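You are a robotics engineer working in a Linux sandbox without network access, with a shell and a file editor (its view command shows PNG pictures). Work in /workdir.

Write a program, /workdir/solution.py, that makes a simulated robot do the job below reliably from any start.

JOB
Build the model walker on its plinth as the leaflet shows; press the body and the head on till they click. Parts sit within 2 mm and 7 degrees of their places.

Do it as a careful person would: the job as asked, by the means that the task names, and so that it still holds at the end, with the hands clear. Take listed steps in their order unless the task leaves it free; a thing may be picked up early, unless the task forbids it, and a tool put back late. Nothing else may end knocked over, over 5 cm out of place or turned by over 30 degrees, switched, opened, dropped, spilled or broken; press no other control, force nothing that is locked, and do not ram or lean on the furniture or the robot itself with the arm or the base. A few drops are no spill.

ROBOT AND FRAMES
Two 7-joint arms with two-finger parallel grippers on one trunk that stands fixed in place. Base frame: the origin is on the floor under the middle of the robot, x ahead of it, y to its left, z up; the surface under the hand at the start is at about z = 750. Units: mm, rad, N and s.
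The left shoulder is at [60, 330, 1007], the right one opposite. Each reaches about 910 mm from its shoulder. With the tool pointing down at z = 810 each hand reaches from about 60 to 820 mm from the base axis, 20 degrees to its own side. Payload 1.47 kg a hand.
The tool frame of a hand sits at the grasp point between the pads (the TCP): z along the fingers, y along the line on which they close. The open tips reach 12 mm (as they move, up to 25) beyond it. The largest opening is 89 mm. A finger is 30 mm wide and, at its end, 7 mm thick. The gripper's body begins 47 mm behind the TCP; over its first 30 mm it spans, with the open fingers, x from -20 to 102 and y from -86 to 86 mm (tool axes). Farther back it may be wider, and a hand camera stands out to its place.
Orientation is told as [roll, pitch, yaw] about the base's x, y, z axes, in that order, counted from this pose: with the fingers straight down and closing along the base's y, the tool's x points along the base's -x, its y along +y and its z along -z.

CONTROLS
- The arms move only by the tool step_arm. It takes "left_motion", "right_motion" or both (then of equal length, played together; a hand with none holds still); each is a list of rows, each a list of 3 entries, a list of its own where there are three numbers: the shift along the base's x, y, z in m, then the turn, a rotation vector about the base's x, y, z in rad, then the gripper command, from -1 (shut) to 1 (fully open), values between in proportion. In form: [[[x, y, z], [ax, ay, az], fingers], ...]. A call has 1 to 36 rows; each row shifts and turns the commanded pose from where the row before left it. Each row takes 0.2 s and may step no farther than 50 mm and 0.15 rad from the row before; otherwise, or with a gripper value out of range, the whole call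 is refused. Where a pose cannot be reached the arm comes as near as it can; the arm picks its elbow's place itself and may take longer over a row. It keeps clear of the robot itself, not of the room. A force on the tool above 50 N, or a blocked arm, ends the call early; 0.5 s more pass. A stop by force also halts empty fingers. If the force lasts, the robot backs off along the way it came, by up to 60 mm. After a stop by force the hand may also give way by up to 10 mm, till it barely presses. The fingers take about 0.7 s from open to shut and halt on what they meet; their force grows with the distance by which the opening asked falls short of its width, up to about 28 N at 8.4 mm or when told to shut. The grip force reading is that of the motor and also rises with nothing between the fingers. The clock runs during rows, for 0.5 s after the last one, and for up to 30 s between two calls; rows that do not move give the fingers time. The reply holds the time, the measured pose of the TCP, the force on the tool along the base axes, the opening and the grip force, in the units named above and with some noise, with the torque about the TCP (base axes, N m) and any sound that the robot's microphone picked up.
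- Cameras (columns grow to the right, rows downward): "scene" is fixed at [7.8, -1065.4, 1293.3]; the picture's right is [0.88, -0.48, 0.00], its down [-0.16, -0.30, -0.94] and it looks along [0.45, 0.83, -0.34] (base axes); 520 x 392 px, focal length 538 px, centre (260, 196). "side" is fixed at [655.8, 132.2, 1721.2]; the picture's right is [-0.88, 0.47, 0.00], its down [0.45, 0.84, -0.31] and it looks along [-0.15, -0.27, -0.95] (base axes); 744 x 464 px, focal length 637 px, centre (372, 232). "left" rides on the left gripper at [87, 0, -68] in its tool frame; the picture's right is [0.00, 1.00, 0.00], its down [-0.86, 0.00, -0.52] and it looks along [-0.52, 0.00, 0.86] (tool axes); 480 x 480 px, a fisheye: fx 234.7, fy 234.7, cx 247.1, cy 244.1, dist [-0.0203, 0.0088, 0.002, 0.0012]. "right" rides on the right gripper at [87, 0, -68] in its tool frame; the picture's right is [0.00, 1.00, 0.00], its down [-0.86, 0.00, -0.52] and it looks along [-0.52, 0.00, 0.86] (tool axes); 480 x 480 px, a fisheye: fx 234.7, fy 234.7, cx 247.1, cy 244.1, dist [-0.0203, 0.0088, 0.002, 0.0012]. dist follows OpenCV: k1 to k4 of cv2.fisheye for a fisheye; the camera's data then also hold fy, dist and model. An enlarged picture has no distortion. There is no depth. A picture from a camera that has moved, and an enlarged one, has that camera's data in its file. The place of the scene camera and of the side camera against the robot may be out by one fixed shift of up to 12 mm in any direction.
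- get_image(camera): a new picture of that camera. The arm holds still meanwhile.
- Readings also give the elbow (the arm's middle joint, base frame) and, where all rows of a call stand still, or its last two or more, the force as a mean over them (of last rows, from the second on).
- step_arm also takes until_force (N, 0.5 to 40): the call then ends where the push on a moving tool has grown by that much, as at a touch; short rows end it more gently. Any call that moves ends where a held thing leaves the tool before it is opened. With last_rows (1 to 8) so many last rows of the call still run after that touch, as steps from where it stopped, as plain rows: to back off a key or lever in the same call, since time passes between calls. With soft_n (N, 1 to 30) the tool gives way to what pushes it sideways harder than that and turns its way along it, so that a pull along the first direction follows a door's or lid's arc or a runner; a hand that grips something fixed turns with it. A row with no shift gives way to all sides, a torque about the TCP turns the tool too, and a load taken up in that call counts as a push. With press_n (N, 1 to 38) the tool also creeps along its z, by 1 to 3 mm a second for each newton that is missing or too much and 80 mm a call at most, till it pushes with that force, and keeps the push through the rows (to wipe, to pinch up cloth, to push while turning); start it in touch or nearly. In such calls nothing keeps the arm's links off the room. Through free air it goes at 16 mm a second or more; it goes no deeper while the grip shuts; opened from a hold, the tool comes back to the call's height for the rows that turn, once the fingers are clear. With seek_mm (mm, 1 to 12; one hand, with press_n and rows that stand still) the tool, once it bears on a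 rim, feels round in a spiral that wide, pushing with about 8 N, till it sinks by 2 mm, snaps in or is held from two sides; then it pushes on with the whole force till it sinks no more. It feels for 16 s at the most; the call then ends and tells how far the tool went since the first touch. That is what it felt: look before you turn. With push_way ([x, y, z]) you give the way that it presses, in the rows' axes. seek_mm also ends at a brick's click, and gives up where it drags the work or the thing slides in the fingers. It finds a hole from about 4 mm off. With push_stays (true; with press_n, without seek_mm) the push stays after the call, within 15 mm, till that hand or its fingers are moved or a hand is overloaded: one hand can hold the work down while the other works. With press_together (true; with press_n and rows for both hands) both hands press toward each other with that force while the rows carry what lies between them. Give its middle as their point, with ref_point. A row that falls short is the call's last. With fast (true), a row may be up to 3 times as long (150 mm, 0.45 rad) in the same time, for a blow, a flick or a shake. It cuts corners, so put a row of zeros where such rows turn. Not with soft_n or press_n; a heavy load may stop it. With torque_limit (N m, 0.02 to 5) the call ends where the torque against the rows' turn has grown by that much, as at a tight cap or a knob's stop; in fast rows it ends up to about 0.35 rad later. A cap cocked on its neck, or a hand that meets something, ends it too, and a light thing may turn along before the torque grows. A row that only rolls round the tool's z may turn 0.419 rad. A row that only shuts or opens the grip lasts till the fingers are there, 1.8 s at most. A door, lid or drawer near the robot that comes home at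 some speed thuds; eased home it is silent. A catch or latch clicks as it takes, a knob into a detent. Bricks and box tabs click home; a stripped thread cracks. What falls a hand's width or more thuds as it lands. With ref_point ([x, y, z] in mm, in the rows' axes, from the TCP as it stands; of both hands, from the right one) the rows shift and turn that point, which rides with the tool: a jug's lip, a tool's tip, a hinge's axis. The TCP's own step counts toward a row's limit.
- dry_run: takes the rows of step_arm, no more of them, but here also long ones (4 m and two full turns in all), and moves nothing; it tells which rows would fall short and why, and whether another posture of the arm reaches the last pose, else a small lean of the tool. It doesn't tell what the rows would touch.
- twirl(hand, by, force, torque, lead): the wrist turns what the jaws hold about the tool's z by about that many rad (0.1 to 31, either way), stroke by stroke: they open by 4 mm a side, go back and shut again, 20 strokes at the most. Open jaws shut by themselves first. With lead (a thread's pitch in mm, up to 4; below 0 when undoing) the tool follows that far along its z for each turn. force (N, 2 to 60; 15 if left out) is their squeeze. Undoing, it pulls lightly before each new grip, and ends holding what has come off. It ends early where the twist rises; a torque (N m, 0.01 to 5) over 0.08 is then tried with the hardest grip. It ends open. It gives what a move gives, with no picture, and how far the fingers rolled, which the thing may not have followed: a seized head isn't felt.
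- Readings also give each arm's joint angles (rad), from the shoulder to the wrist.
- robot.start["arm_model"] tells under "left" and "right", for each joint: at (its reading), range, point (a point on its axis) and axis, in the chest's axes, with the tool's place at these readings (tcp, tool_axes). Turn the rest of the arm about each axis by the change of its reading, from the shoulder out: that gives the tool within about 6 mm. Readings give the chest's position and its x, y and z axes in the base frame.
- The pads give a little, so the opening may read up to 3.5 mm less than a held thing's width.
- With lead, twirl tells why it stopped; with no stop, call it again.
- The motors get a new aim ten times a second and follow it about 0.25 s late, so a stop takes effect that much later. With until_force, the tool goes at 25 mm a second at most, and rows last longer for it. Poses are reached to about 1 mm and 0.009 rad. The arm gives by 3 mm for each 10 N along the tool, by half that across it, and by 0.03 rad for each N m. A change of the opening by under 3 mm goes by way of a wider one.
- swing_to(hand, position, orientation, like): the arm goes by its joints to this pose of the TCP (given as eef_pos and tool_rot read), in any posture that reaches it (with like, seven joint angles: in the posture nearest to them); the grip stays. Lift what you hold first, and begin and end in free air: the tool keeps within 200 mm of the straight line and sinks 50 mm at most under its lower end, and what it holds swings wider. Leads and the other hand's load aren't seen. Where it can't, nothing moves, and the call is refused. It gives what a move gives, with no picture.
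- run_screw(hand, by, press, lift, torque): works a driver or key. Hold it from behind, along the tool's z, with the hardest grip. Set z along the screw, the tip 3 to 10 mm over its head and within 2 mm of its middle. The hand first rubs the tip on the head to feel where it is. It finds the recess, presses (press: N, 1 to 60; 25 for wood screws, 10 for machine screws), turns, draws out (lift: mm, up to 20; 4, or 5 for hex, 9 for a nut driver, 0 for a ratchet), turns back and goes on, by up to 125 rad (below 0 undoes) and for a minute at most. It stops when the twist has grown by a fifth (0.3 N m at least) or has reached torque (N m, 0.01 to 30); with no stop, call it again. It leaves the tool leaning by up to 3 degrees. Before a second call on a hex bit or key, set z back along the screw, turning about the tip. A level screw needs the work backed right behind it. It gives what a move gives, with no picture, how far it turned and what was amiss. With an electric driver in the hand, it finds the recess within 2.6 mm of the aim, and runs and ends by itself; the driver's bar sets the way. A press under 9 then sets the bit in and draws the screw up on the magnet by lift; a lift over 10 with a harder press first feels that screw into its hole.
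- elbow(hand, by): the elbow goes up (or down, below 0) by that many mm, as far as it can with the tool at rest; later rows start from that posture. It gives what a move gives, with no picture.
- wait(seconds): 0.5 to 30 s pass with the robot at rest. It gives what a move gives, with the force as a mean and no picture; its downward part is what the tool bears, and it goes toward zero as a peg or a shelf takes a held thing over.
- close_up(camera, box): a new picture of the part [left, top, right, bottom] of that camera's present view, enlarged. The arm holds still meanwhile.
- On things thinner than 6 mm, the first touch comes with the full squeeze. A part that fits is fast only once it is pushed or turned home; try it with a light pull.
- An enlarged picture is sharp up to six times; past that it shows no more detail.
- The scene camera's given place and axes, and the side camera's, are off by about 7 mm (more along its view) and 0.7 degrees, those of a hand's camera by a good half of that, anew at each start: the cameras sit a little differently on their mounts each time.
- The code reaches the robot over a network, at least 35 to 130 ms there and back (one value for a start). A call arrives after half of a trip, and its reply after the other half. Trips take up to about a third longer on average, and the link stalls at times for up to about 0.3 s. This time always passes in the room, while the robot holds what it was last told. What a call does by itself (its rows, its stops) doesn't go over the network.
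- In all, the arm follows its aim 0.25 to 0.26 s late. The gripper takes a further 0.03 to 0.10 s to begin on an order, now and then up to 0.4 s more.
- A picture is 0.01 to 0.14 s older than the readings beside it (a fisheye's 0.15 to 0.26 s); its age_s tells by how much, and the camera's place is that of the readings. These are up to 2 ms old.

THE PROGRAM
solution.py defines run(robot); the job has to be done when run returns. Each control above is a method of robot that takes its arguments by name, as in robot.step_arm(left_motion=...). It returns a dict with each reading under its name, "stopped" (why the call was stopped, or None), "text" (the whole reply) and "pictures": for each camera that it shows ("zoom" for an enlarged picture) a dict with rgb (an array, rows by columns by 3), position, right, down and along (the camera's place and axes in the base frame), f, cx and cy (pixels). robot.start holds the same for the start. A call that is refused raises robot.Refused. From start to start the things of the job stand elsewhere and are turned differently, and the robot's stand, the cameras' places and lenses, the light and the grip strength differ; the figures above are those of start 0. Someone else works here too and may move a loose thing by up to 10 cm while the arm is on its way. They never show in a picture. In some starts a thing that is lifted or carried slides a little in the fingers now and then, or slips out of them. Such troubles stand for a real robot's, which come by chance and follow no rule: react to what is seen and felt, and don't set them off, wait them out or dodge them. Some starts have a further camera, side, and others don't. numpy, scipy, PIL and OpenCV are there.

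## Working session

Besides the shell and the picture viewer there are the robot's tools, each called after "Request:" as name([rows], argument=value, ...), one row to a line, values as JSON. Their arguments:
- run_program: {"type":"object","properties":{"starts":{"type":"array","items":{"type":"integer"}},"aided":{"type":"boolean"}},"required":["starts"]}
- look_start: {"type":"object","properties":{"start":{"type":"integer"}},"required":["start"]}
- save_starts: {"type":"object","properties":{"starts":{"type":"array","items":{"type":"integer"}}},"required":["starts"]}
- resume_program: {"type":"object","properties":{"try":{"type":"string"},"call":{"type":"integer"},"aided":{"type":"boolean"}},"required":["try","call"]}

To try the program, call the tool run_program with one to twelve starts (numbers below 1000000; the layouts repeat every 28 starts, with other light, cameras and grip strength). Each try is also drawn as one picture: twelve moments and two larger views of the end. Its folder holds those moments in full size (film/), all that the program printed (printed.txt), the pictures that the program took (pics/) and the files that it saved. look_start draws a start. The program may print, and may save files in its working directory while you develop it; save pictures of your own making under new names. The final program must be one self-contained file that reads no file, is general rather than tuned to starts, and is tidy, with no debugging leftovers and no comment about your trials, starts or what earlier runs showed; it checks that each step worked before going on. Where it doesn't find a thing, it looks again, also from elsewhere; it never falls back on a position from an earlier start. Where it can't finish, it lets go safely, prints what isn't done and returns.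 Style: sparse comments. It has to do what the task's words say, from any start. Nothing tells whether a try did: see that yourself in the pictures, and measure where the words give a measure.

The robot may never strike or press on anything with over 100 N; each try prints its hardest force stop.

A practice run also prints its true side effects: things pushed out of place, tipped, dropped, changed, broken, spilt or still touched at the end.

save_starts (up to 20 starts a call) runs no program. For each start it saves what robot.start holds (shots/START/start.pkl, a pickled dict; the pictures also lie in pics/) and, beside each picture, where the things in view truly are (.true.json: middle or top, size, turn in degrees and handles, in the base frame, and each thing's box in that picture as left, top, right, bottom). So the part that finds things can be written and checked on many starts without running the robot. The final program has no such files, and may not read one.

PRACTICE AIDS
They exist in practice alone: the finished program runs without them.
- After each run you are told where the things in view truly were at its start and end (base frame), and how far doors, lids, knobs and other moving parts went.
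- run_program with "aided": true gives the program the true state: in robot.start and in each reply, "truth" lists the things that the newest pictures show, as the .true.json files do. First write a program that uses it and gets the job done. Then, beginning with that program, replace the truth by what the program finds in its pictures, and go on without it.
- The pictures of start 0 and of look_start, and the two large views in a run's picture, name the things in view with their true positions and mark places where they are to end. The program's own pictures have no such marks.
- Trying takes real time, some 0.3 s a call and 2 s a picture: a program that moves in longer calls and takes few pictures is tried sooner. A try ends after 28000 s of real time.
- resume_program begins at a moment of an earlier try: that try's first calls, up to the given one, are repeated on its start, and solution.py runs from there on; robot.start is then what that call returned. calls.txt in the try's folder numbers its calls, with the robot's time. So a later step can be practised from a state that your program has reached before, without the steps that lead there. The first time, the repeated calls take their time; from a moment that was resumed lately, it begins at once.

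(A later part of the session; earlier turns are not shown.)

```bash
cd /workdir; cat src/a_geom.py src/b_parts.py src/c_arm.py src/d_eyes.py
```

```text
"""Builds the model walker on its plinth. Units: mm, rad, N. Poses are 4x4 matrices."""
import collections
import contextlib
import functools
import itertools
import math

import cv2
import numpy as np
from scipy.ndimage import map_coordinates
from scipy.spatial import ConvexHull, cKDTree
from scipy.spatial.transform import Rotation

# ---------------------------------------------------------------- geometry

X, Y, Z = np.eye(3)


def unit(v):
    v = np.asarray(v, float)
    return v / np.maximum(np.linalg.norm(v, axis=-1, keepdims=True), 1e-12)


def rot(v):
    return cv2.Rodrigues(np.asarray(v, float))[0]


def rotvec(R):
    return Rotation.from_matrix(R[:3, :3]).as_rotvec()


def pose(p=(0, 0, 0), R=np.eye(3)):
    T = np.eye(4)
    T[:3, :3], T[:3, 3] = R, p
    return T


def inv(T):
    return pose(-T[:3, :3].T @ T[:3, 3], T[:3, :3].T)


def apply(T, points):
    return np.asarray(points) @ T[:3, :3].T + T[:3, 3]


def shifted(T, d):
    return pose(T[:3, 3] + d, T[:3, :3])


def turned(T, w, about):
    R = rot(w)
    return pose(about + R @ (T[:3, 3] - about), R @ T[:3, :3])


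def gap(A, B, point=(0, 0, 0)):
    """Distance (at a point of the body) and angle between two poses."""
    cos = (np.trace(A[:3, :3].T @ B[:3, :3]) - 1) / 2
    return np.linalg.norm(apply(A, point) - apply(B, point)), math.acos(min(1, max(-1, cos)))


def angle(a, b):
    return math.acos(min(1, max(-1, float(unit(a) @ unit(b)))))


def tilt(T):
    return angle(T[:3, 2], Z)


def heading(T):
    return math.atan2(T[1, 0] - T[0, 1], T[0, 0] + T[1, 1])


def wrap(a):
    return (a + math.pi) % (2 * math.pi) - math.pi


def arc(a, b):
    """The shortest rotation that takes direction a to b."""
    axis = np.cross(a, b)
    if np.linalg.norm(axis) < 1e-6:
        axis = np.cross(a, X if abs(unit(a)[0]) < .9 else Y)
    return rot(unit(axis) * angle(a, b))


def middle_of(points):
    points = np.reshape(points, (-1, 3))
    return (points.min(0) + points.max(0)) / 2


def sphere(n):
    k = np.arange(n) + .5
    z, a = 1 - 2 * k / n, k * math.pi * (3 - 5 ** .5)
    return np.c_[np.sqrt(1 - z * z) * np.cos(a), np.sqrt(1 - z * z) * np.sin(a), z]


def box(x, y, z, r=0):
    """Corners of a box given by its three ranges (a number: symmetric), rounded by r."""
    spans = np.array([(-s, s) if np.isscalar(s) else s for s in (x, y, z)], float)
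    if not r:
        return np.array(list(itertools.product(*spans)))
    octant = unit([d for d in itertools.product(range(3), repeat=3) if sum(d) == 2])
    middle, half = spans.mean(1), np.abs(np.diff(spans)[:, 0]) / 2 - r
    return np.vstack([middle + np.array(s) * (half + r * octant)
                      for s in itertools.product((-1, 1), repeat=3)])


def disc(axis, centre, radius, n=16):
    a = np.arange(n) * 2 * math.pi / n
    return np.roll(np.c_[0 * a, np.cos(a), np.sin(a)], axis, 1) * radius * 1.01 + centre


def rod(axis, centre, radius, span):
    return np.vstack([disc(axis, np.add(centre, np.eye(3)[axis] * s), radius) for s in span])


def peg(x, y, z0, z1, chamfer, inset):
    return np.vstack([box(x, y, (z0, z1 - chamfer)), box(x - inset, y - inset, (z1, z1))])


YELLOW, TEAL, RED, GREY, CLAY, WHITE, WOOD, PLAIN, STEEL = range(9)


class Shape:
    """A union of coloured convex solids, each given by its corner points."""

    def __init__(self, solids, step=1.5):
        self.colours, self.step = np.array([c for c, _ in solids] + [-1]), step
        self.solids = [np.asarray(v, float) for _, v in solids]
        self.corners = np.vstack(self.solids)
        self.centre = middle_of(self.corners)
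        self.radius = np.linalg.norm(self.corners - self.centre, axis=1).max()
        self.hull = self.corners[ConvexHull(self.corners).vertices]
        self.planes, self.facets, edges = [], [], []
        for k, verts in enumerate(self.solids):
            hull = ConvexHull(verts)
            eq = hull.equations
            self.planes.append(eq[np.unique(eq.round(4), axis=0, return_index=True)[1]])
            self.facets += [(verts[tri], e[:3]) for tri, e in zip(hull.simplices, eq)]
            for i, (tri, around) in enumerate(zip(hull.simplices, hull.neighbors)):
                for m, j in enumerate(around):
                    if j > i and eq[i, :3] @ eq[j, :3] < .9999:
                        a, b = verts[np.delete(tri, m)]
                        length = np.linalg.norm(b - a)
                        n = int(length / step + .5)
                        edges += [np.r_[a + (b - a) * (s + .5) / n, (b - a) / length, eq[i, :3], eq[j, :3], k]
                                  for s in range(n)]
        self.edges = np.array(edges)
        limit = np.array([.87 if len(v) <= 20 else .62 for v in self.solids])[self.edges[:, 12].astype(int)]
        self.sharp = (self.edges[:, 6:9] * self.edges[:, 9:12]).sum(1) < limit
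        self.balls = np.array([np.r_[v.mean(0), np.linalg.norm(v - v.mean(0), axis=1).max()]
                               for v in self.solids])

    def cloud(self):
        return np.vstack([self.edges[::2, :3], self.surface(2.5 * self.step)])

    def mass_centre(self):
        return np.average(self.balls[:, :3], 0, [ConvexHull(v).volume for v in self.solids])

    def cast(self, origin, rays):
        """For unit rays from one origin: how far off the first solid is, and its number (-1: none)."""
        depth, first = np.full(len(rays), np.inf), np.full(len(rays), -1)
        to = self.balls[:, :3] - origin
        near = (to ** 2).sum(1) - (rays @ to.T) ** 2 < self.balls[:, 3] ** 2
        for k in np.flatnonzero(near.any(0)):
            i = np.flatnonzero(near[:, k])
            normals, offsets = self.planes[k][:, :3], self.planes[k][:, 3]
            slope = normals @ rays[i].T + 1e-12
            t = -(normals @ origin + offsets)[:, None] / slope
            enter = np.where(slope < 0, t, 0).max(0)
            hit = (enter < np.where(slope > 0, t, np.inf).min(0)) & (enter < depth[i])
            depth[i[hit]], first[i[hit]] = enter[hit], k
        return depth, first

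    def distance(self, points):
        """About how far points are from the shape; below zero inside."""
        return np.min([(p[:, :3] @ points.T + p[:, 3:]).max(0) for p in self.planes], axis=0)

    def surface(self, step):
        """Points spread over the outer surface."""
        rng = np.random.default_rng(0)
        corners, normals = (np.array(v) for v in zip(*self.facets))
        area = np.linalg.norm(np.cross(corners[:, 1] - corners[:, 0], corners[:, 2] - corners[:, 0]), axis=1) / 2
        i = np.searchsorted(np.cumsum(area), np.arange(step ** 2 / 2, area.sum() - 1e-6, step ** 2))
        points = np.einsum('nk,nkd->nd', rng.dirichlet((1, 1, 1), len(i)), corners[i])
        return points[self.distance(points + .05 * normals[i]) > 0]


# ---------------------------------------------------------------- the parts
# Each part's origin is the middle of its underside; its front faces -y.

def socket(x, y, at=(0, 0, 0)):
    return PLAIN, box(x, y, (-.05, 1)) + at


def arm_solids(side):
    return [(TEAL, box(9, 12, (28.6, 50.6), 1.7)),
            (GREY, box(5.7, 5.8, (14, 30))),
            (YELLOW, box(9, (-20.1, 11), (0, 15.4), 1.4)),
            (GREY, peg(4, 4, 8.5, 20.1, 2, 1.5)[:, ::-1] * (side, 1, 1) + (0, 0, 39.6)),
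            (PLAIN, box((-side * 9.3, -side * 8), 10.1, (40.7, 46.6)))]


SHAPES = dict(
    plinth=Shape([(GREY, box(58, 42, (0, 18), 1)),
                  (CLAY, box(55, 39, (17, 18.1))),
                  *[(GREY, peg(5, 8, 17.5, 28.1, 2, 1.5) + (x, 0, 0)) for x in (-15, 15)],
                  (TEAL, box((36, 52), (14, 30), (17, 32.2), .9)),
                  (RED, box((-52, -38), (18, 32), (17, 28.2), .9)),
                  (PLAIN, box(28, (-42.3, -41), (4.1, 14.5)))], 2.5),
    leg=Shape([(YELLOW, box(11.5, (-14, 16), (0, 13.8))),
               (GREY, np.vstack([box(11.5, (-14, -14), (0, 13.5)), box(11.5, (-26.2, -26.2), (0, 4))])),
               (YELLOW, box(8.5, (-10, 9), (13, 36.1), 1.3)),
               (TEAL, box(5.4, (-10.7, -9), (18.3, 33.9))),
               (GREY, rod(0, (0, -1.1, 39), 6.45, (-10, 10))),
               (GREY, box(7, 8.1, (42.2, 58.3), .9)),
               (GREY, peg(4.5, 4.5, 58, 67.4, 2, 1.5)),
               socket(5.2, 8.2)]),
    hip=Shape([(GREY, box(24.5, 13, (0, 17.9))),
               (GREY, rod(2, (0, 0, 0), 12.1, (17.5, 21.05))),
               (GREY, peg(6, 6, 20.5, 31.1, 2, 1.5)),
               (RED, np.vstack([box(8, (-17, -12.5), (10, 17)), box(3.7, (-17, -12.5), (.1, .1))])),
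               socket(4.7, 4.7, (-15, 0, 0)), socket(4.7, 4.7, (15, 0, 0))]),
    body=Shape([(YELLOW, box(25, 17, (0, 42))),
                (GREY, rod(2, (0, -1, 0), 9, (41.5, 44.2))),
                (GREY, peg(4.5, 4.5, 44, 52.3, 2, 1.5) + (0, -1, 0)),
                (TEAL, np.vstack([box(23.1, (-17, -17), (10, 41.2)), box(18.1, (-24.1, -24.1), (18, 35.2))])),
                (GREY, np.vstack([box(7, (20.8, 23.8), (8, 31.2)), box(5, (21.6, 23), (34.2, 34.2))])),
                (GREY, box(1.8, (16.5, 21.3), (8, 34.2))),
                (PLAIN, box(25.05, (-5.2, 3.2), (26.3, 34.7))),
                (PLAIN, box(22, (-17.3, -16), (2.5, 8.1))),
                socket(6.1, 6.1, (0, -1, 0))]),
    engine=Shape([(RED, box(17, 10.5, (0, 34.1))),
                  *[(GREY, rod(2, (x, 2.5, 0), r, span)) for x in (-9, 9)
                    for r, span in ((3.9, (33.5, 44.7)), (4.76, (44.7, 47.2)))],
                  (PLAIN, box(3.3, (-10.55, -7.7), (-.05, 28.5))),
                  (PLAIN, box(7.35, (-7.7, -4.1), (-.05, 1))),
                  *[(GREY, box(12, (9.5, 10.9), (z - 1.3, z + 1.3))) for z in (8.3, 13.3, 18.3, 23.3)]]),
    claw=Shape(arm_solids(1) + [
        (GREY, np.vstack([box((3 * s, 9 * s), (-19.5, -29.2), (1.3, 13.4)),
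                          box((3 * s, 3.1 * s), (-37.2, -37.2), (1.3, 13.4))])) for s in (-1, 1)]),
    drill=Shape(arm_solids(-1) + [
        (STEEL, np.vstack([disc(1, (0, -20.1, 7.4), 8.1), disc(1, (0, -40.3, 7.4), .4)]))]),
    head=Shape([(YELLOW, box(11.9, 11.4, (0, 16.2))),
                (YELLOW, np.vstack([box(12.1, 11.6, (16.2, 16.2)), box(8, 8, (21.3, 21.3))])),
                (GREY, box(9.9, (-12.2, -10), (7.4, 13.6))),
                (TEAL, box(8.45, (-12.8, -10), (8.9, 12.4))),
                socket(4.6, 4.6, (0, -.5, 0))], 1),
    board=Shape([(WHITE, box(240, 130, (0, 9)))], 8),
    leaflet=Shape([(WHITE, np.vstack([box(210, (0, 2), (0, 0)), box(210, (134, 136), (265, 265))]))], 8),
    stand=Shape([(WHITE, np.vstack([box(212, (-5, 193), (0, 0)), box(212, (129, 140), (267, 267))]))], 5))

# The leaflet's steps: a part's place on the plinth, its way in and how long that is, where it
# waits before it lines up, and the numbers of the parts that carry it (the plinth is 0).
Step = collections.namedtuple('Step', 'kind place way travel aside parents clicks')
STEPS = [Step('plinth', (0, 0, 0), -Z, 0, 0, (), False),
         Step('leg', (-15, 0, 18), -Z, 10, 0, (0,), False),
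         Step('leg', (15, 0, 18), -Z, 10, 2 * X, (0,), False),
         Step('hip', (0, 0, 76.3), -Z, 9, 0, (1, 2), False),
         Step('body', (0, 1, 97.35), -Z, 10, 0, (3,), True),
         Step('engine', (0, 29.2, 103.35), -Z, 28, 3 * Y, (4,), False),
         Step('claw', (-34, 0, 88.25), X, 11, -2 * X, (4,), False),
         Step('drill', (34, 0, 88.25), -X, 11, 2 * X, (4,), False),
         Step('head', (0, .5, 141.55), -Z, 8, 0, (4,), True)]

PARTS = dict.fromkeys(step.kind for step in STEPS[1:])
ARMS = (6, 7)


# ---------------------------------------------------------------- arms

DOWN = np.diag([-1., 1., -1.])
WIDEST = 89
TOUCH = 5           # N
STRETCH = 636       # the longest usable span from shoulder to wrist


class Trouble(Exception):
    """A step did not work; it is tried afresh."""


class NoWay(Trouble):
    """An arm cannot get to a pose."""


def tip_reach(width):
    """How far the finger tips stand beyond the TCP at an opening."""
    return math.sqrt(55 ** 2 - (width / 2 - 9.5) ** 2) - 30.5


@functools.lru_cache(256)
def hand_boxes(width, squeeze=None):
    """Boxes (low and high corners, tool frame) round a gripper that closes from width to squeeze."""
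    inner, outer = (squeeze or width) / 2, width / 2
    front, back = max(tip_reach(2 * inner), tip_reach(width)), tip_reach(width)
    finger = [[(-15.5, inner, back - 40), (15.5, outer + 7.5, front)],
              [(-8, inner + 7, back - 45), (8, outer + 13.5, front - 9)],
              [(-16, inner, back - 62), (16, outer + 28, front - 40)],
              [(-16, 0, back - 90), (16, outer + 42, front - 62)]]
    body = [[(-24, -52, -77), (24, 52, -47)], [(-42, -57, -190), (42, 57, -75)],
            [(-56, -21, -123), (-28, 21, -80)], [(30, -15, -143), (93, 15, -82)],
            [(67, -20, -108), (113, 20, -57)], [(-65, -65, -310), (65, 65, -190)]]
    return np.sort(np.concatenate([finger, np.multiply(finger, (1, -1, 1)), body]), axis=1)


def box_corners(boxes):
    return boxes[:, box((0, 1), (0, 1), (0, 1)).astype(int), range(3)].reshape(-1, 3)


def box_distances(boxes, points):
    """For each box, about how near the nearest of the points is."""
    return np.max([np.maximum(boxes[:, :1, k] - points[:, k], points[:, k] - boxes[:, 1:, k])
                   for k in range(3)], axis=0).min(1)


class Link:
    """The line to the robot; keeps the latest readings and what was heard."""

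    def __init__(self, robot):
        self.robot, self.reading, self.heard = robot, robot.start, []

    def call(self, control, **args):
        try:
            reply = getattr(self.robot, control)(**args)
        except self.robot.Refused as refusal:
            raise NoWay(f'{control} was refused: {refusal}') from None
        if 'left_eef_pos' in reply:
            self.reading = reply
        if reply.get('heard'):
            self.heard.append(str(reply['heard']))
        return reply


class Arm:
    def __init__(self, link, name):
        self.link, self.name = link, name
        start = link.robot.start
        model = start['arm_model'][name]
        chest = pose(start['chest position'], np.array(start['chest axes']).T)
        self.axes, self.points = np.array(model['axis']) @ chest[:3, :3].T, apply(chest, model['point'])
        self.zero, self.limits = np.array(model['at']), np.array(model['range'])
        self.tool = chest @ pose(model['tcp'], np.array(model['tool_axes']).T)
        self.shoulder = self.points[0]
        self.side = np.sign(self.shoulder[1])
        self.fingers = 1.

    def read(self, what):
        return np.array(self.link.reading[f'{self.name}_{what}'])

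    @property
    def pose(self):
        return pose(self.read('eef_pos'), Rotation.from_euler('xyz', self.read('tool_rot')).as_matrix() @ DOWN)

    @property
    def opening(self):
        return float(np.clip(self.read('opening'), 0, WIDEST))

    def forward(self, joints):
        """The tool's pose at these joint angles, with each joint's axis and place."""
        R, p, axes, points = np.eye(3), np.zeros(3), [], []
        for axis, point, turn in zip(self.axes, self.points, joints - self.zero):
            axes.append(R @ axis)
            points.append(R @ point + p)
            R = R @ rot(axis * turn)
            p = points[-1] - R @ point
        return pose(p, R) @ self.tool, np.array(axes), np.array(points)

    def solve(self, T, seed=None, spare=.2):
        """Joint angles, elbow up, that bring the tool to T; None where it is out of reach."""
        flange = apply(T, (0, 0, -247)) - self.shoulder
        if not 200 < np.linalg.norm(flange) < STRETCH + 76 or (flange + self.shoulder)[1] * self.side < -220:
            return None
        if seed is None:
            q = np.array([math.atan2(flange[1], flange[0]) * self.axes[0, 2], .2, 0, 1.5, 0, 1.3, 0])
            now, axes, _ = self.forward(q)
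            q[6] = rotvec(arc(T[:3, 2], now[:3, 2]) @ T[:3, :3] @ now[:3, :3].T) @ axes[6]
        else:
            q = np.array(seed)
        free = [0, 1, 3, 4, 5, 6]
        for _ in range(25):
            now, axes, points = self.forward(q)
            miss = np.r_[(T[:3, 3] - now[:3, 3]) / 300, rotvec(T[:3, :3] @ now[:3, :3].T)]
            if np.abs(miss).max() < 1e-3:
                break
            J = np.c_[np.cross(axes, now[:3, 3] - points) / 300, axes][free]
            step = np.linalg.solve(J @ J.T + 1e-3 * np.eye(6), J @ miss)
            q[free] += step / max(1, np.abs(step).max() / .5)
        else:
            return None
        if seed is None:
            q[6] = wrap(q[6])
        inside = (q > self.limits[:, 0] + spare).all() and (q < self.limits[:, 1] - spare).all()
        easy = np.linalg.norm(points[4] - self.shoulder) < STRETCH and q[0] < 1.15 and q[3] < 2.7 and abs(q[4]) < 2.2
        return q if inside and easy else None

    def swing(self, joints, splits=2):
        """Goes to these joint angles; in halves, if the robot finds no way at once."""
        T = self.forward(joints)[0]
        try:
            reply = self.link.call('swing_to', hand=self.name, position=T[:3, 3].tolist(), like=joints.tolist(),
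                                   orientation=Rotation.from_matrix(T[:3, :3] @ DOWN).as_euler('xyz').tolist())
        except NoWay:
            if not splits:
                raise
            self.swing((self.read('joint angles') + joints) / 2, splits - 1)
            self.swing(joints, splits - 1)
        else:
            if reply['stopped']:
                raise Trouble(f'the swing was stopped: {reply["stopped"]}')

    def step(self, shift, turn=np.zeros(3), speed=100, rest=1, **feel):
        """Shifts and turns the tool evenly; tells whether it was stopped on the way."""
        n = int(max(1, np.ceil(np.linalg.norm(shift) / (speed / 5)), np.ceil(np.linalg.norm(turn) / .1)))
        rows = [[(np.asarray(shift) / n / 1000).tolist(), (turn / n).tolist(), self.fingers]] * n
        rows += [[[0, 0, 0], [0, 0, 0], self.fingers]] * rest
        for i in range(0, len(rows), 36):
            if self.link.call('step_arm', **{f'{self.name}_motion': rows[i:i + 36]}, **feel)['stopped']:
                return True
        return False

    def move(self, T, **how):
        now = self.pose
        return self.step(T[:3, 3] - now[:3, 3], rotvec(T[:3, :3] @ now[:3, :3].T), **how)

    def probe(self, T, speed, force=TOUCH):
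        """Goes towards a pose until the same touch is felt twice."""
        for _ in range(5):
            before = self.pose
            if not self.move(T, speed=speed, until_force=force) or gap(before, self.pose)[0] < 1.5:
                return

    def press(self, way, depth, force):
        """Pushes on by some depth, or up to a force, and takes the push off again."""
        before = self.pose
        if not self.step(way * depth, speed=6, until_force=force):
            self.step(way * ((self.pose - before)[:3, 3] @ way - depth), speed=10)

    def grip(self, width):
        fingers = float(np.clip(2 * width / WIDEST - 1, -1, 1))
        if fingers != self.fingers:
            self.fingers = fingers
            self.step(np.zeros(3), rest=0)


# ---------------------------------------------------------------- cameras

def camera_pose(picture):
    U, _, V = np.linalg.svd(np.array([picture[k] for k in ('right', 'down', 'along')], float).T)
    return pose(picture['position'], U @ V)


def through_lens(lens, points, zoom=1.):
    """Pixels of points that are given in a camera's own axes."""
    if 'dist' in lens:
        r = np.hypot(points[..., 0], points[..., 1]) + 1e-9
        off_axis = np.arctan2(r, points[..., 2])
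        scale = off_axis * np.polyval(np.r_[lens['dist'][::-1], 1], off_axis ** 2) / r
    else:
        scale = 1 / np.maximum(points[..., 2], 1e-3)
    return points[..., :2] * scale[..., None] * lens['f'] * zoom + (lens['cx'], lens['cy'])


def hidden_by_hand(tool, opening, origin, points):
    """Whether a gripper stands between its own camera and these points."""
    boxes = hand_boxes(opening)[:10] + np.array([-1, 1])[:, None] * (.7, .3, .7)
    start = apply(inv(tool), origin)
    way = apply(inv(tool), points) - start + 1e-9
    enter, leave = 0, 1
    for k in range(3):
        a, b = ((boxes[:, end, k, None] - start[k]) / way[:, k] for end in (0, 1))
        enter, leave = np.maximum(enter, np.minimum(a, b)), np.minimum(leave, np.maximum(a, b))
    return (enter < leave).any(0)


class Eye:
    """A hand camera, with what has been learnt of how it truly sits."""

    def __init__(self, arm):
        self.arm = arm
        self.lens = arm.link.robot.start['pictures'][arm.name]
        self.mount = inv(arm.pose) @ camera_pose(self.lens)
        self.error, self.zoom, self.balance = np.eye(4), 1., np.ones(3, np.float32)
        self.doubt = 6.

    def at(self, tool):
        return tool @ self.mount @ self.error

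    def sees(self, tool, point, size, opening=WIDEST):
        camera = self.at(tool)
        rim = point + sphere(8) * size / 2
        return (angle(point - camera[:3, 3], camera[:3, 2]) < .9
                and not hidden_by_hand(tool, opening, camera[:3, 3], rim).any())

    def glance(self):
        reply = self.arm.link.call('get_image', camera=self.arm.name)
        return View(self, reply['pictures'][self.arm.name], self.arm.pose, self.arm.opening)

    def look(self, points, size):
        """An enlarged picture that just takes in balls of this size round one or more points."""
        rim = np.reshape(points, (-1, 1, 3)) + sphere(60) * size / 2
        rim = apply(inv(self.at(self.arm.pose)), rim.reshape(-1, 3))
        uv = through_lens(self.lens, rim)
        middle, half = np.clip((uv.min(0) + uv.max(0)) / 2, 12, 468), np.ptp(uv, axis=0) / 2
        half = np.maximum(half * (1 - .3 * min(1, angle(rim.mean(0), Z) ** 2)), 12)
        frame = np.clip(np.r_[middle - half, middle + half], 0, 480).round()
        reply = self.arm.link.call('close_up', camera=self.arm.name, box=[int(v) for v in frame])
        return View(self, reply['pictures']['zoom'], self.arm.pose, self.arm.opening)


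class View:
    def __init__(self, eye, picture, tool, opening):
        self.eye, self.lens, self.tool, self.opening = eye, picture, tool, opening
        self.given, self.rgb = camera_pose(picture), np.asarray(picture['rgb'], np.uint8)

    @property
    def pose(self):
        return self.given @ self.eye.error

    @property
    def origin(self):
        return self.pose[:3, 3]

    def project(self, points):
        return through_lens(self.lens, apply(inv(self.pose), points), self.eye.zoom)

    def grain(self, point):
        """The size of a pixel at a point."""
        across = arc(Z, point - self.origin).T[:2]
        return 1 / max(np.linalg.norm(self.project(point + across) - self.project(point), axis=1).min(), .05)

    def covers(self, points):
        uv = self.project(points)
        inside = ((uv > 2) & (uv < np.array(self.rgb.shape[1::-1]) - 3)).all(1)
        inside &= unit(points - self.origin) @ self.pose[:3, 2] > .5
        return inside & ~hidden_by_hand(self.tool, self.opening, self.origin, points)

    def colours(self, uv):
        """The picture's colours at a two-dimensional array of pixels, freed of the camera's cast."""
        uv = uv.astype(np.float32)
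        return cv2.remap(self.rgb, uv[..., 0], uv[..., 1], cv2.INTER_LINEAR, borderMode=cv2.BORDER_REPLICATE) * self.eye.balance
```

```bash
cd /workdir; cat src/e_colour.py src/f_fit.py src/g_find.py
```

```text
# ---------------------------------------------------------------- colours

TABLE_COLOUR = np.array([205, 172, 124], np.float32)
# Mean and spread of log red/green, log green/blue and log brightness, once the table has its own colour.
PALETTE = [
    (YELLOW, (.31, .95, 4.82), (.04, .26, .2)), (YELLOW, (.36, .85, 4.32), (.03, .17, .25)),
    (YELLOW, (.4, 1.1, 4.23), (.04, .18, .28)), (YELLOW, (.38, .72, 3.4), (.05, .17, .3)),
    (TEAL, (-.3, .08, 4.09), (.12, .06, .25)), (TEAL, (-.48, -.03, 4.72), (.12, .04, .22)),
    (TEAL, (-.17, .1, 3.5), (.07, .06, .3)),
    (RED, (.76, .3, 4.06), (.1, .07, .28)), (RED, (.68, .19, 4.64), (.1, .05, .22)),
    (RED, (.7, .28, 3.35), (.11, .1, .3)),
    (GREY, (.18, .22, 3.86), (.08, .09, .28)), (GREY, (.07, .1, 4.02), (.04, .04, .28)),
    (GREY, (.03, .02, 4.5), (.03, .03, .33)), (GREY, (.1, .13, 3.1), (.07, .08, .33)),
    (CLAY, (.33, .33, 4.9), (.03, .04, .2)), (CLAY, (.38, .33, 4.4), (.035, .04, .22)),
    (WHITE, (.06, .11, 5.2), (.025, .03, .19)), (WHITE, (.04, .09, 5.41), (.03, .04, .13)),
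    (WHITE, (0, 0, 5.4), (.09, .1, .12)),
    (WOOD, (.18, .34, 4.88), (.025, .035, .21)), (WOOD, (.16, .3, 5.12), (.025, .035, .16))]


def colour_table():
    level = np.log(((np.arange(64) + .5) / 3.5) ** 2 + 10).astype(np.float32)
    r, g, b = np.meshgrid(level, level, level, indexing='ij', sparse=True)
    odds = np.zeros((64, 64, 64, 9), np.float32)
    for colour, mean, spread in PALETTE:
        far = sum(((v - m) / s) ** 2 for v, m, s in zip((r - g, g - b, (r + g + b) / 3), mean, spread))
        odds[..., colour] += (1 + far / 6) ** -4.5 / np.prod(spread)
    odds /= odds.sum(-1, keepdims=True)
    odds[..., PLAIN] = .8 * odds[..., :CLAY].sum(-1) + .15
    odds[..., STEEL] = odds[..., :PLAIN] @ (.1, .4, .1, .95, .5, .7, .5)
    return odds.reshape(-1, 9)


COLOUR_TABLE = colour_table()


def colour_odds(rgb):
    """For each pixel, how likely it is to be of each colour."""
    level = np.minimum(np.sqrt(rgb) * 3.5, 63).astype(np.int32)
    return COLOUR_TABLE[level[..., 0] << 12 | level[..., 1] << 6 | level[..., 2]]


def paint(shape, T, origin, points):
    """The colour (-1: none) and depth of a shape on the rays from an origin through points."""
    start = apply(inv(T), origin)
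    depth, solid = shape.cast(start, unit(apply(inv(T), points.reshape(-1, 3)) - start))
    return shape.colours[solid].reshape(points.shape[:-1]), depth.reshape(points.shape[:-1])


def in_line(thing, origin, point, reach):
    return np.linalg.norm(np.cross(thing.centre - origin, unit(point - origin))) < thing.shape.radius + reach


class Patch:
    """A square of a view, seen head-on, with how well each colour would explain each of its pixels."""

    def __init__(self, view, centre, half, step, others=()):
        self.origin, self.centre, self.step = view.origin, centre, step
        self.axes, self.n = arc(Z, centre - self.origin), math.ceil(half / step)
        line = np.arange(-self.n, self.n + 1) * step
        self.grid = centre + np.stack(np.meshgrid(line, line), -1) @ self.axes.T[:2]
        odds = colour_odds(view.colours(view.project(self.grid)))
        self.open = view.covers(self.grid.reshape(-1, 3)).reshape(odds.shape[:2]).astype(np.float32)
        self.screen = np.full(self.open.shape, np.inf)
        for other in others:
            if in_line(other, self.origin, centre, 1.5 * half):
                colour, depth = paint(other.shape, other.pose, self.origin, self.grid)
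                self.open *= np.where(colour < 0, 1, 1 - np.take_along_axis(odds, colour[..., None], 2)[..., 0])
                self.screen = np.minimum(self.screen, depth)
        self.open *= self.screen > np.linalg.norm(self.grid - self.origin, axis=-1) - 5
        self.gain = (2 * odds - 1) * self.open[..., None] * step ** 2

    def pixels(self, points):
        local = (points - self.origin) @ self.axes
        return local[..., :2] / local[..., 2:] * np.linalg.norm(self.centre - self.origin) / self.step + self.n

    def score(self, shape, T):
        """The area that a pose explains less the area that it gets wrong, and the area that it covers."""
        colour, depth = paint(shape, T, self.origin, self.grid)
        on = depth < self.screen
        return self.gain[on, colour[on]].sum(), self.open[on].sum() * self.step ** 2

    def slide(self, shape, T, shifts):
        """The same gain for many shifts of a pose."""
        centre, n = apply(T, shape.centre), math.ceil(1.1 * shape.radius / self.step)
        line = np.arange(-n, n + 1) * self.step
        colour = paint(shape, T, self.origin, centre + np.stack(np.meshgrid(line, line), -1) @ self.axes.T[:2])[0]
        total = np.zeros(self.open.shape, np.float32)
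        for c in set(colour.flat) - {-1}:
            total += cv2.filter2D(self.gain[..., c], -1, (colour == c).astype(np.float32), borderType=cv2.BORDER_CONSTANT)
        return map_coordinates(total, self.pixels(centre + shifts).T[::-1], order=1, cval=total.min())


def lattice(*spans):
    """All combinations of shifts, each span being a direction, a reach and a step."""
    lines = [np.outer(np.arange(-(reach // step), reach // step + 1) * step, way) for way, reach, step in spans]
    return sum(line.reshape((-1,) + (1,) * k + (3,)) for k, line in enumerate(lines)).reshape(-1, 3)


def align(shape, T, patches, shifts):
    """The best of some shifts of a pose, and its gain."""
    gain = sum(patch.slide(shape, T, shifts) for patch in patches)
    best = (gain - .02 * (shifts ** 2).sum(1) ** .5).argmax()
    return shifted(T, shifts[best]), gain[best]


# ---------------------------------------------------------------- fitting shapes to pictures

ROUGH = (4, 4, 3, 3, 2, 1.2, .7)        # how far edges are sought, round by round


def nudged(T, step, centre):
    return shifted(turned(T, step[3:6], centre), step[:3])


def offset(A, B, shape):
    """The shift and turn about the shape's middle that take pose A to pose B."""
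    return np.r_[apply(B, shape.centre) - apply(A, shape.centre), rotvec(B[:3, :3] @ A[:3, :3].T)]


def unhidden(view, points, others):
    seen = view.covers(points)
    far = np.linalg.norm(points - view.origin, axis=1)
    for other in others:
        if len(points) and in_line(other, view.origin, points.mean(0), np.ptp(points, axis=0).max()):
            seen &= paint(other.shape, other.pose, view.origin, points)[1] > far - 1
    return seen


def outline(shape, T, view, others=()):
    """Edge points that a view should show: place, outward normal, direction, colours inside and outside."""
    origin, edges = apply(inv(T), view.origin), shape.edges
    rays = unit(edges[:, :3] - origin)
    a, b = (rays * edges[:, 6:9]).sum(1), (rays * edges[:, 9:12]).sum(1)
    keep = (a * b < 0) | ((a < -.15) & (b < -.15) & shape.sharp)
    keep &= np.abs((rays * edges[:, 3:6]).sum(1)) < .97
    edges, rays, rim = edges[keep], rays[keep], (a * b < 0)[keep]
    points, solid = edges[:, :3], edges[:, 12].astype(int)
    far = np.linalg.norm(points - origin, axis=1)
    out = unit(np.cross(rays, edges[:, 3:6]))
    out *= np.sign((out * (edges[:, 6:9] + edges[:, 9:12])).sum(1) + 1e-9)[:, None]
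    depth, hit = (v.reshape(2, -1) for v in
                  shape.cast(origin, unit(np.vstack([points - .25 * out, points + .25 * out]) - origin)))
    inner, outer = shape.colours[hit]
    step = (depth[1] > far - .5) & ((outer != inner) | (depth[1] > far + 2.5))
    keep = (hit[0] == solid) & np.where(rim, step, (hit[1] == solid) & (np.abs(depth[0] - far) < 2))
    keep[keep] = unhidden(view, apply(T, points[keep]), others)
    R = T[:3, :3].T
    return apply(T, points[keep]), out[keep] @ R, edges[keep, 3:6] @ R, inner[keep], outer[keep]


def find_edges(view, edges, reach):
    """How far outward of each expected point the picture has its edge, and how clear that is."""
    points, out, along, inner, outer = edges
    grain = view.grain(points.mean(0))
    step = max(grain, reach / 16)
    n = max(2, round(reach / step))
    s = np.arange(-n - 3, n + 4) * step
    uv = view.project(points)
    across, sideways = view.project(points + out) - uv, unit(view.project(points + along) - uv)
    line = uv[:, None] + s[:, None] * across[:, None]
    profile = sum(view.colours(line + k * sideways[:, None]) for k in (-1.5, 0, 1.5)) / 3
    slope = np.linalg.norm(profile[:, 3:-1] - profile[:, 1:-3], axis=2)
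    clear = np.tanh(slope / (profile[:, 2:-2].mean(2) + 40) / .22)[:, 1:-1]
    own = np.take_along_axis(colour_odds(profile), inner[:, None, None], 2)[..., 0]
    before, beyond = np.maximum(own[:, :-6], own[:, 1:-5]), np.minimum(own[:, 6:], own[:, 5:-1])
    fits = np.where((inner >= PLAIN)[:, None], .5, (.2 + .8 * before) * (1 - .6 * beyond * (inner != outer)[:, None]))
    peak = (slope[:, 1:-1] >= slope[:, 2:]) & (slope[:, 1:-1] > slope[:, :-2])
    merit = peak * clear * fits
    rows, best = np.arange(len(uv)), (merit * np.exp(-1.4 * (s[3:-3] / (n * step)) ** 2)).argmax(1)
    low, top, high = (slope[rows, best + k] for k in range(3))
    fine = np.clip(.5 * (low - high) / np.minimum(low - 2 * top + high, -1e-6), -.5, .5)
    return s[best + 3] + fine * step, merit[rows, best] * clear[rows, best], grain


def edge_terms(shape, T, view, reach, others=()):
    """Normal equations for a shift and turn of the shape and for the camera's zoom, from one view."""
    edges = outline(shape, T, view, others)
    points, out = edges[:2]
    if len(points) < 8:
        return np.zeros((7, 7)), np.zeros(7)
    miss, weight, grain = find_edges(view, edges, reach)
    axis, to = view.pose[:3, 2], points - view.origin
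    J = np.c_[out, np.cross(points - apply(T, shape.centre), out), -(to @ axis) * (out @ axis)]
    weight = weight / (1 + (miss / max(reach / 4, .6 * grain, .12)) ** 2) / (.15 ** 2 + (.7 * grain) ** 2 + (reach / 8) ** 2)
    return J.T @ (J * weight[:, None]), J.T @ (weight * miss)


def slackness(view):
    return np.diag(np.repeat([view.eye.doubt, view.eye.doubt / 300], 3) ** 2)


def fit(shape, T, views, reaches, others=(), prior=None):
    """Moves a shape onto its edges in the views, each of which may be a little out.

    prior(T) gives further normal equations. Returns the pose and the pose as each view has it."""
    slack = np.zeros((len(views), 6))
    for reach in reaches:
        centre = apply(T, shape.centre)
        H, g = prior(T) if prior else (0, 0)
        H, g, terms = H + np.diag(np.repeat([.02, .02 * 20 ** 2], 3)), g + np.zeros(6), []
        for view, own in zip(views, slack):
            Hv, gv = edge_terms(shape, nudged(T, own, centre), view, reach, others)
            Hv, gv, S = Hv[:6, :6], gv[:6] + Hv[:6, :6] @ own, slackness(view)
            soft = np.linalg.inv(np.eye(6) + Hv @ S)
            H, g = H + soft @ Hv, g + soft @ gv
            terms.append((S @ soft, Hv, gv))
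        step = np.linalg.solve(H, g)
        slack = np.array([give @ (gv - Hv @ step) for give, Hv, gv in terms])
        T = nudged(T, step, centre)
    return T, [nudged(T, own, apply(T, shape.centre)) for own in slack]


def edge_support(shape, T, view, others=()):
    """For each edge point that a view should show, how well the picture bears it out (0 to 1)."""
    edges = outline(shape, T, view, others)
    if len(edges[0]) < 8:
        return np.zeros(0)
    miss, weight, grain = find_edges(view, edges, .8)
    return np.minimum(1, 2 * weight) * np.exp(-.5 * (miss / max(.25, .8 * grain)) ** 2)


def calibrate(things):
    """Learns how the cameras truly sit from things that were seen from several sides."""
    eyes = list(dict.fromkeys(view.eye for thing in things for view in thing.views))
    size = 7 * len(eyes) + 6 * len(things)
    sightings = []
    for k, thing in enumerate(things):
        for view in thing.views:
            T = thing.pose
            if view.eye.doubt > 1:
                patch = Patch(view, thing.centre, thing.shape.radius + 25, 2)
                T = align(thing.shape, T, [patch], lattice(*[(way, 24, 1) for way in patch.axes.T[:2]]))[0]
            T = fit(thing.shape, T, [view], (3, 2, 1.2, .7, .5, .5))[1][0]
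            support = edge_support(thing.shape, T, view)
            if len(support) > 40 and support.mean() > .45:
                sightings.append((k, view, inv(view.pose) @ T, view.eye.zoom, *edge_terms(thing.shape, T, view, .5)))
    slack, trust = np.diag(np.r_[[.3] * 3, [.001] * 3, 0] ** 2), np.ones(len(sightings))
    for turn in range(5):
        H, g = np.eye(size) * 1e-6, np.zeros(size)
        for e, eye in enumerate(eyes):
            stiff = np.r_[[5.] * 3, [.007] * 3, .007] ** -2
            H[7 * e:7 * e + 7, 7 * e:7 * e + 7] += np.diag(stiff)
            g[7 * e:7 * e + 7] -= stiff * np.r_[eye.error[:3, 3], rotvec(eye.error), eye.zoom - 1]
        for i, (k, view, seen, zoom, Hv, gv) in enumerate(sightings):
            thing, R, e, t = things[k], view.pose[:3, :3], 7 * eyes.index(view.eye), 7 * len(eyes) + 6 * k
            J = np.zeros((7, size))
            J[:6, t:t + 6], J[:3, e:e + 3], J[3:6, e + 3:e + 6], J[6, e + 6] = np.eye(6), -R, -R, 1
            J[:3, e + 3:e + 6] = np.cross(thing.centre - view.origin, R.T).T
            miss = np.r_[offset(thing.pose, view.pose @ seen, thing.shape), zoom - view.eye.zoom]
            soft = np.linalg.inv(np.eye(7) + Hv @ slack)
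            if turn > 1:
                trust[i] = 1 / (1 + miss @ soft @ Hv @ miss / 30)
            H += trust[i] * J.T @ soft @ Hv @ J
            g += trust[i] * J.T @ soft @ (gv + Hv @ miss)
        step = np.linalg.solve(H, g)
        for eye, own in zip(eyes, step[:7 * len(eyes)].reshape(-1, 7)):
            eye.error, eye.zoom = eye.error @ pose(own[:3], rot(own[3:6])), eye.zoom + own[6]
        for thing, own in zip(things, step[7 * len(eyes):].reshape(-1, 6)):
            thing.pose = nudged(thing.pose, own, thing.centre)
    spread = np.sqrt(np.diag(np.linalg.inv(H)))
    for e, eye in enumerate(eyes):
        eye.doubt = max(.4, spread[7 * e:7 * e + 3].max())


# ---------------------------------------------------------------- telling parts and their poses

class Thing:
    def __init__(self, kind, T, views=()):
        self.kind, self.shape, self.pose, self.views = kind, SHAPES[kind], T, list(views)
        self.rivals, self.failed = [], []

    @property
    def centre(self):
        return apply(self.pose, self.shape.centre)


ASPECTS = [arc(way, Z) for way in sphere(260)]
CUBE_TURNS = Rotation.create_group('O').as_matrix()
HALF_TURNS = Rotation.create_group('D2').as_matrix()
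SPAN = 14       # pixels from the middle to the rim of a template
ROUND = np.hypot(*np.mgrid[-SPAN:SPAN + 1, -SPAN:SPAN + 1]) <= SPAN


@functools.lru_cache(None)
def templates(kind):
    """A part's colours as seen from all round, and which colours these are."""
    shape = SHAPES[kind]
    used = sorted(set(shape.colours) - {-1})
    grid = np.argwhere(ROUND)[:, ::-1] - SPAN
    grid = np.c_[grid * shape.radius / SPAN, np.zeros(len(grid))]
    images = [paint(shape, pose(-R @ shape.centre, R), -500 * Z, grid)[0] for R in ASPECTS]
    return (np.array(images)[:, None] == np.array(used)[:, None]).reshape(len(ASPECTS), -1).astype(np.float32), used


def guesses(kind, patch, count=4):
    """The best distinct poses of a part near the middle of a patch, with their gains."""
    shape, (images, used) = SHAPES[kind], templates(kind)
    size = shape.radius / SPAN
    stride = max(1, round(3 / size))
    n = SPAN + 4 * stride
    gain = cv2.GaussianBlur(patch.gain[..., used], (0, 0), .5 * size / patch.step) * (size / patch.step) ** 2
    rolls, scores = [rot(Z * a) for a in np.arange(28) * 2 * math.pi / 28], []
    for roll in rolls:
        A = roll[:2, :2] * size / patch.step
        warp = np.c_[A, patch.n - A @ (n, n)]
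        image = np.array([cv2.warpAffine(gain[..., c], warp, (2 * n + 1,) * 2, flags=cv2.INTER_LINEAR | cv2.WARP_INVERSE_MAP)
                          for c in range(len(used))])
        windows = np.lib.stride_tricks.sliding_window_view(image, ROUND.shape, (1, 2))[:, ::stride, ::stride]
        scores.append(windows.transpose(1, 2, 0, 3, 4)[..., ROUND].reshape(81, -1) @ images.T)
    scores = np.array(scores)
    where, best, found = scores.argmax(1), scores.max(1), []
    for r, a in zip(*np.unravel_index(np.argsort(-best, axis=None)[:200], best.shape)):
        R = patch.axes @ rolls[r] @ ASPECTS[a]
        if all(gap(pose(R=R), T)[1] > .5 for _, T in found):
            shift = np.array([where[r, a] % 9 - 4, where[r, a] // 9 - 4, 0]) * size * stride
            found.append((best[r, a], pose(patch.centre + patch.axes @ rolls[r] @ shift - R @ shape.centre, R)))
            if len(found) == count:
                break
    return found


def anchor(shape, T0, shift, turn):
    """A prior that holds a shape near a pose."""
    stiff = np.diag(np.r_[np.ones(3) * shift, np.ones(3) * turn] ** -2)
    return lambda T: (stiff, stiff @ offset(T, T0, shape))


def judge(thing, others=()):
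    """Rates a pose: its merit for comparing, and the shares of its area and edges that the views bear out."""
    shape, gain, area, edges = thing.shape, 0, 0, []
    for view in thing.views:
        T = fit(shape, thing.pose, [view], (1.5, .7), others, anchor(shape, thing.pose, .5, .002))[1][0]
        part, whole = Patch(view, thing.centre, shape.radius, shape.radius / 30, others).score(shape, T)
        gain, area = gain + part, area + whole
        edges.append(edge_support(shape, T, view, others))
    edges = np.concatenate(edges)
    thing.merit = gain + 3 * shape.step * (edges - .4).sum()
    thing.area, thing.agreement = area, (gain / (area + 60), edges.sum() / (len(edges) + 5))
    return thing


def credible(thing):
    return thing.agreement[0] > .6 and thing.agreement[1] > .5


def confirmed(thing):
    """Like credible, for a thing that was expected there; shade and reflections may spoil its colours."""
    return thing.agreement[0] > .3 and thing.agreement[1] + .25 * thing.agreement[0] > .75


def alike(a, b, within=.3):
    return a.kind == b.kind and gap(a.pose, b.pose)[1] < within


def best_of(things, likelihood):
    """The likeliest of some readings of one thing, with the others as its rivals."""
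    for thing in things:
        thing.merit -= abs(thing.merit) * (1 - likelihood(thing.shape, thing.pose))
    best, *rest = sorted(things, key=lambda t: -t.merit)
    best.rivals = [t for t in rest if t.merit > .7 * best.merit and not alike(t, best)]
    return best


def levelled(shape, T):
    """The nearest pose in which one of the part's axes is upright."""
    up = T[:3, np.abs(T[2, :3]).argmax()]
    return turned(T, rotvec(arc(up * np.sign(up[2]), Z)), apply(T, shape.centre))


def twins(thing):
    """Other poses, and the other arm, that look much like a thing."""
    for kind in ('claw', 'drill') if thing.kind in ('claw', 'drill') else (thing.kind,):
        for R in CUBE_TURNS if kind == 'head' else HALF_TURNS:
            R = thing.pose[:3, :3] @ R
            yield kind, pose(thing.centre - R @ SHAPES[kind].centre, R)


def recognise(kinds, centre, views, others, likelihood):
    """The part that best explains some views round a point, or None."""
    patches = [Patch(view, centre, max(SHAPES[kind].radius for kind in kinds) + 30, 1.5, others) for view in views]
    rough, things = [], []
    for patch in patches[:2]:
        found = sorted(((gain, kind, T) for kind in kinds for gain, T in guesses(kind, patch)), key=lambda f: -f[0])
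        depths = lattice((patch.axes[:, 2], 36 * (len(views) > 1), 1.5), *[(way, 3, 1.5) for way in patch.axes.T[:2]])
        rough += [(kind, *align(SHAPES[kind], start, patches, depths))
                  for gain, kind, T in found[:14] if gain > max(60, .55 * found[0][0])
                  for start in (T, levelled(SHAPES[kind], T))]

    def weigh(candidates, count):
        tried = []
        for kind, T, gain in sorted(candidates, key=lambda c: -c[2] * likelihood(SHAPES[c[0]], c[1]) ** .5):
            if len(tried) < count and not any(alike(Thing(kind, T), other, .2) for other in tried):
                tried.append(Thing(kind, T))
                things.append(judge(Thing(kind, fit(SHAPES[kind], T, views, ROUGH, others)[0], views), others))

    weigh(rough, 8)
    near = lattice(*[(way, 12 * (len(views) > 1 or k < 2), 1) for k, way in enumerate(patches[0].axes.T)])
    for _ in range(2 * bool(things)):
        best = max(things, key=lambda t: t.merit)
        close = [(kind, *align(SHAPES[kind], T, patches, near)) for kind, T in twins(best) if kind in kinds]
        weigh([twin for twin in close if twin[2] > .7 * max(t[2] for t in close)], 10)
        if max(t.merit for t in things) < best.merit + 100:
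            break
    return best_of(things, likelihood) if things else None


def track(thing, views, others, slack=(3, .06)):
    """A thing as some views show it, if it is still about where it was."""
    shape = thing.shape
    patches = [Patch(view, thing.centre, shape.radius + 14, 1.2, others) for view in views]
    across = patches[0].axes.T[:2]
    aligned = align(shape, thing.pose, patches, lattice(*[(way, 10, 1) for way in across]))[0]
    starts = [thing.pose, aligned] if gap(aligned, thing.pose)[0] > 2 else [thing.pose]
    found = []
    for T in starts + [shifted(aligned, 2 * way) for way in (*across, *-across)]:
        if len(found) < len(starts) or not any(map(confirmed, found)):
            T = fit(shape, T, views, ROUGH + (.5,), others, anchor(shape, T, *slack))[0]
            found.append(judge(Thing(thing.kind, T, views), others))
    return max(found, key=lambda t: t.merit)
```

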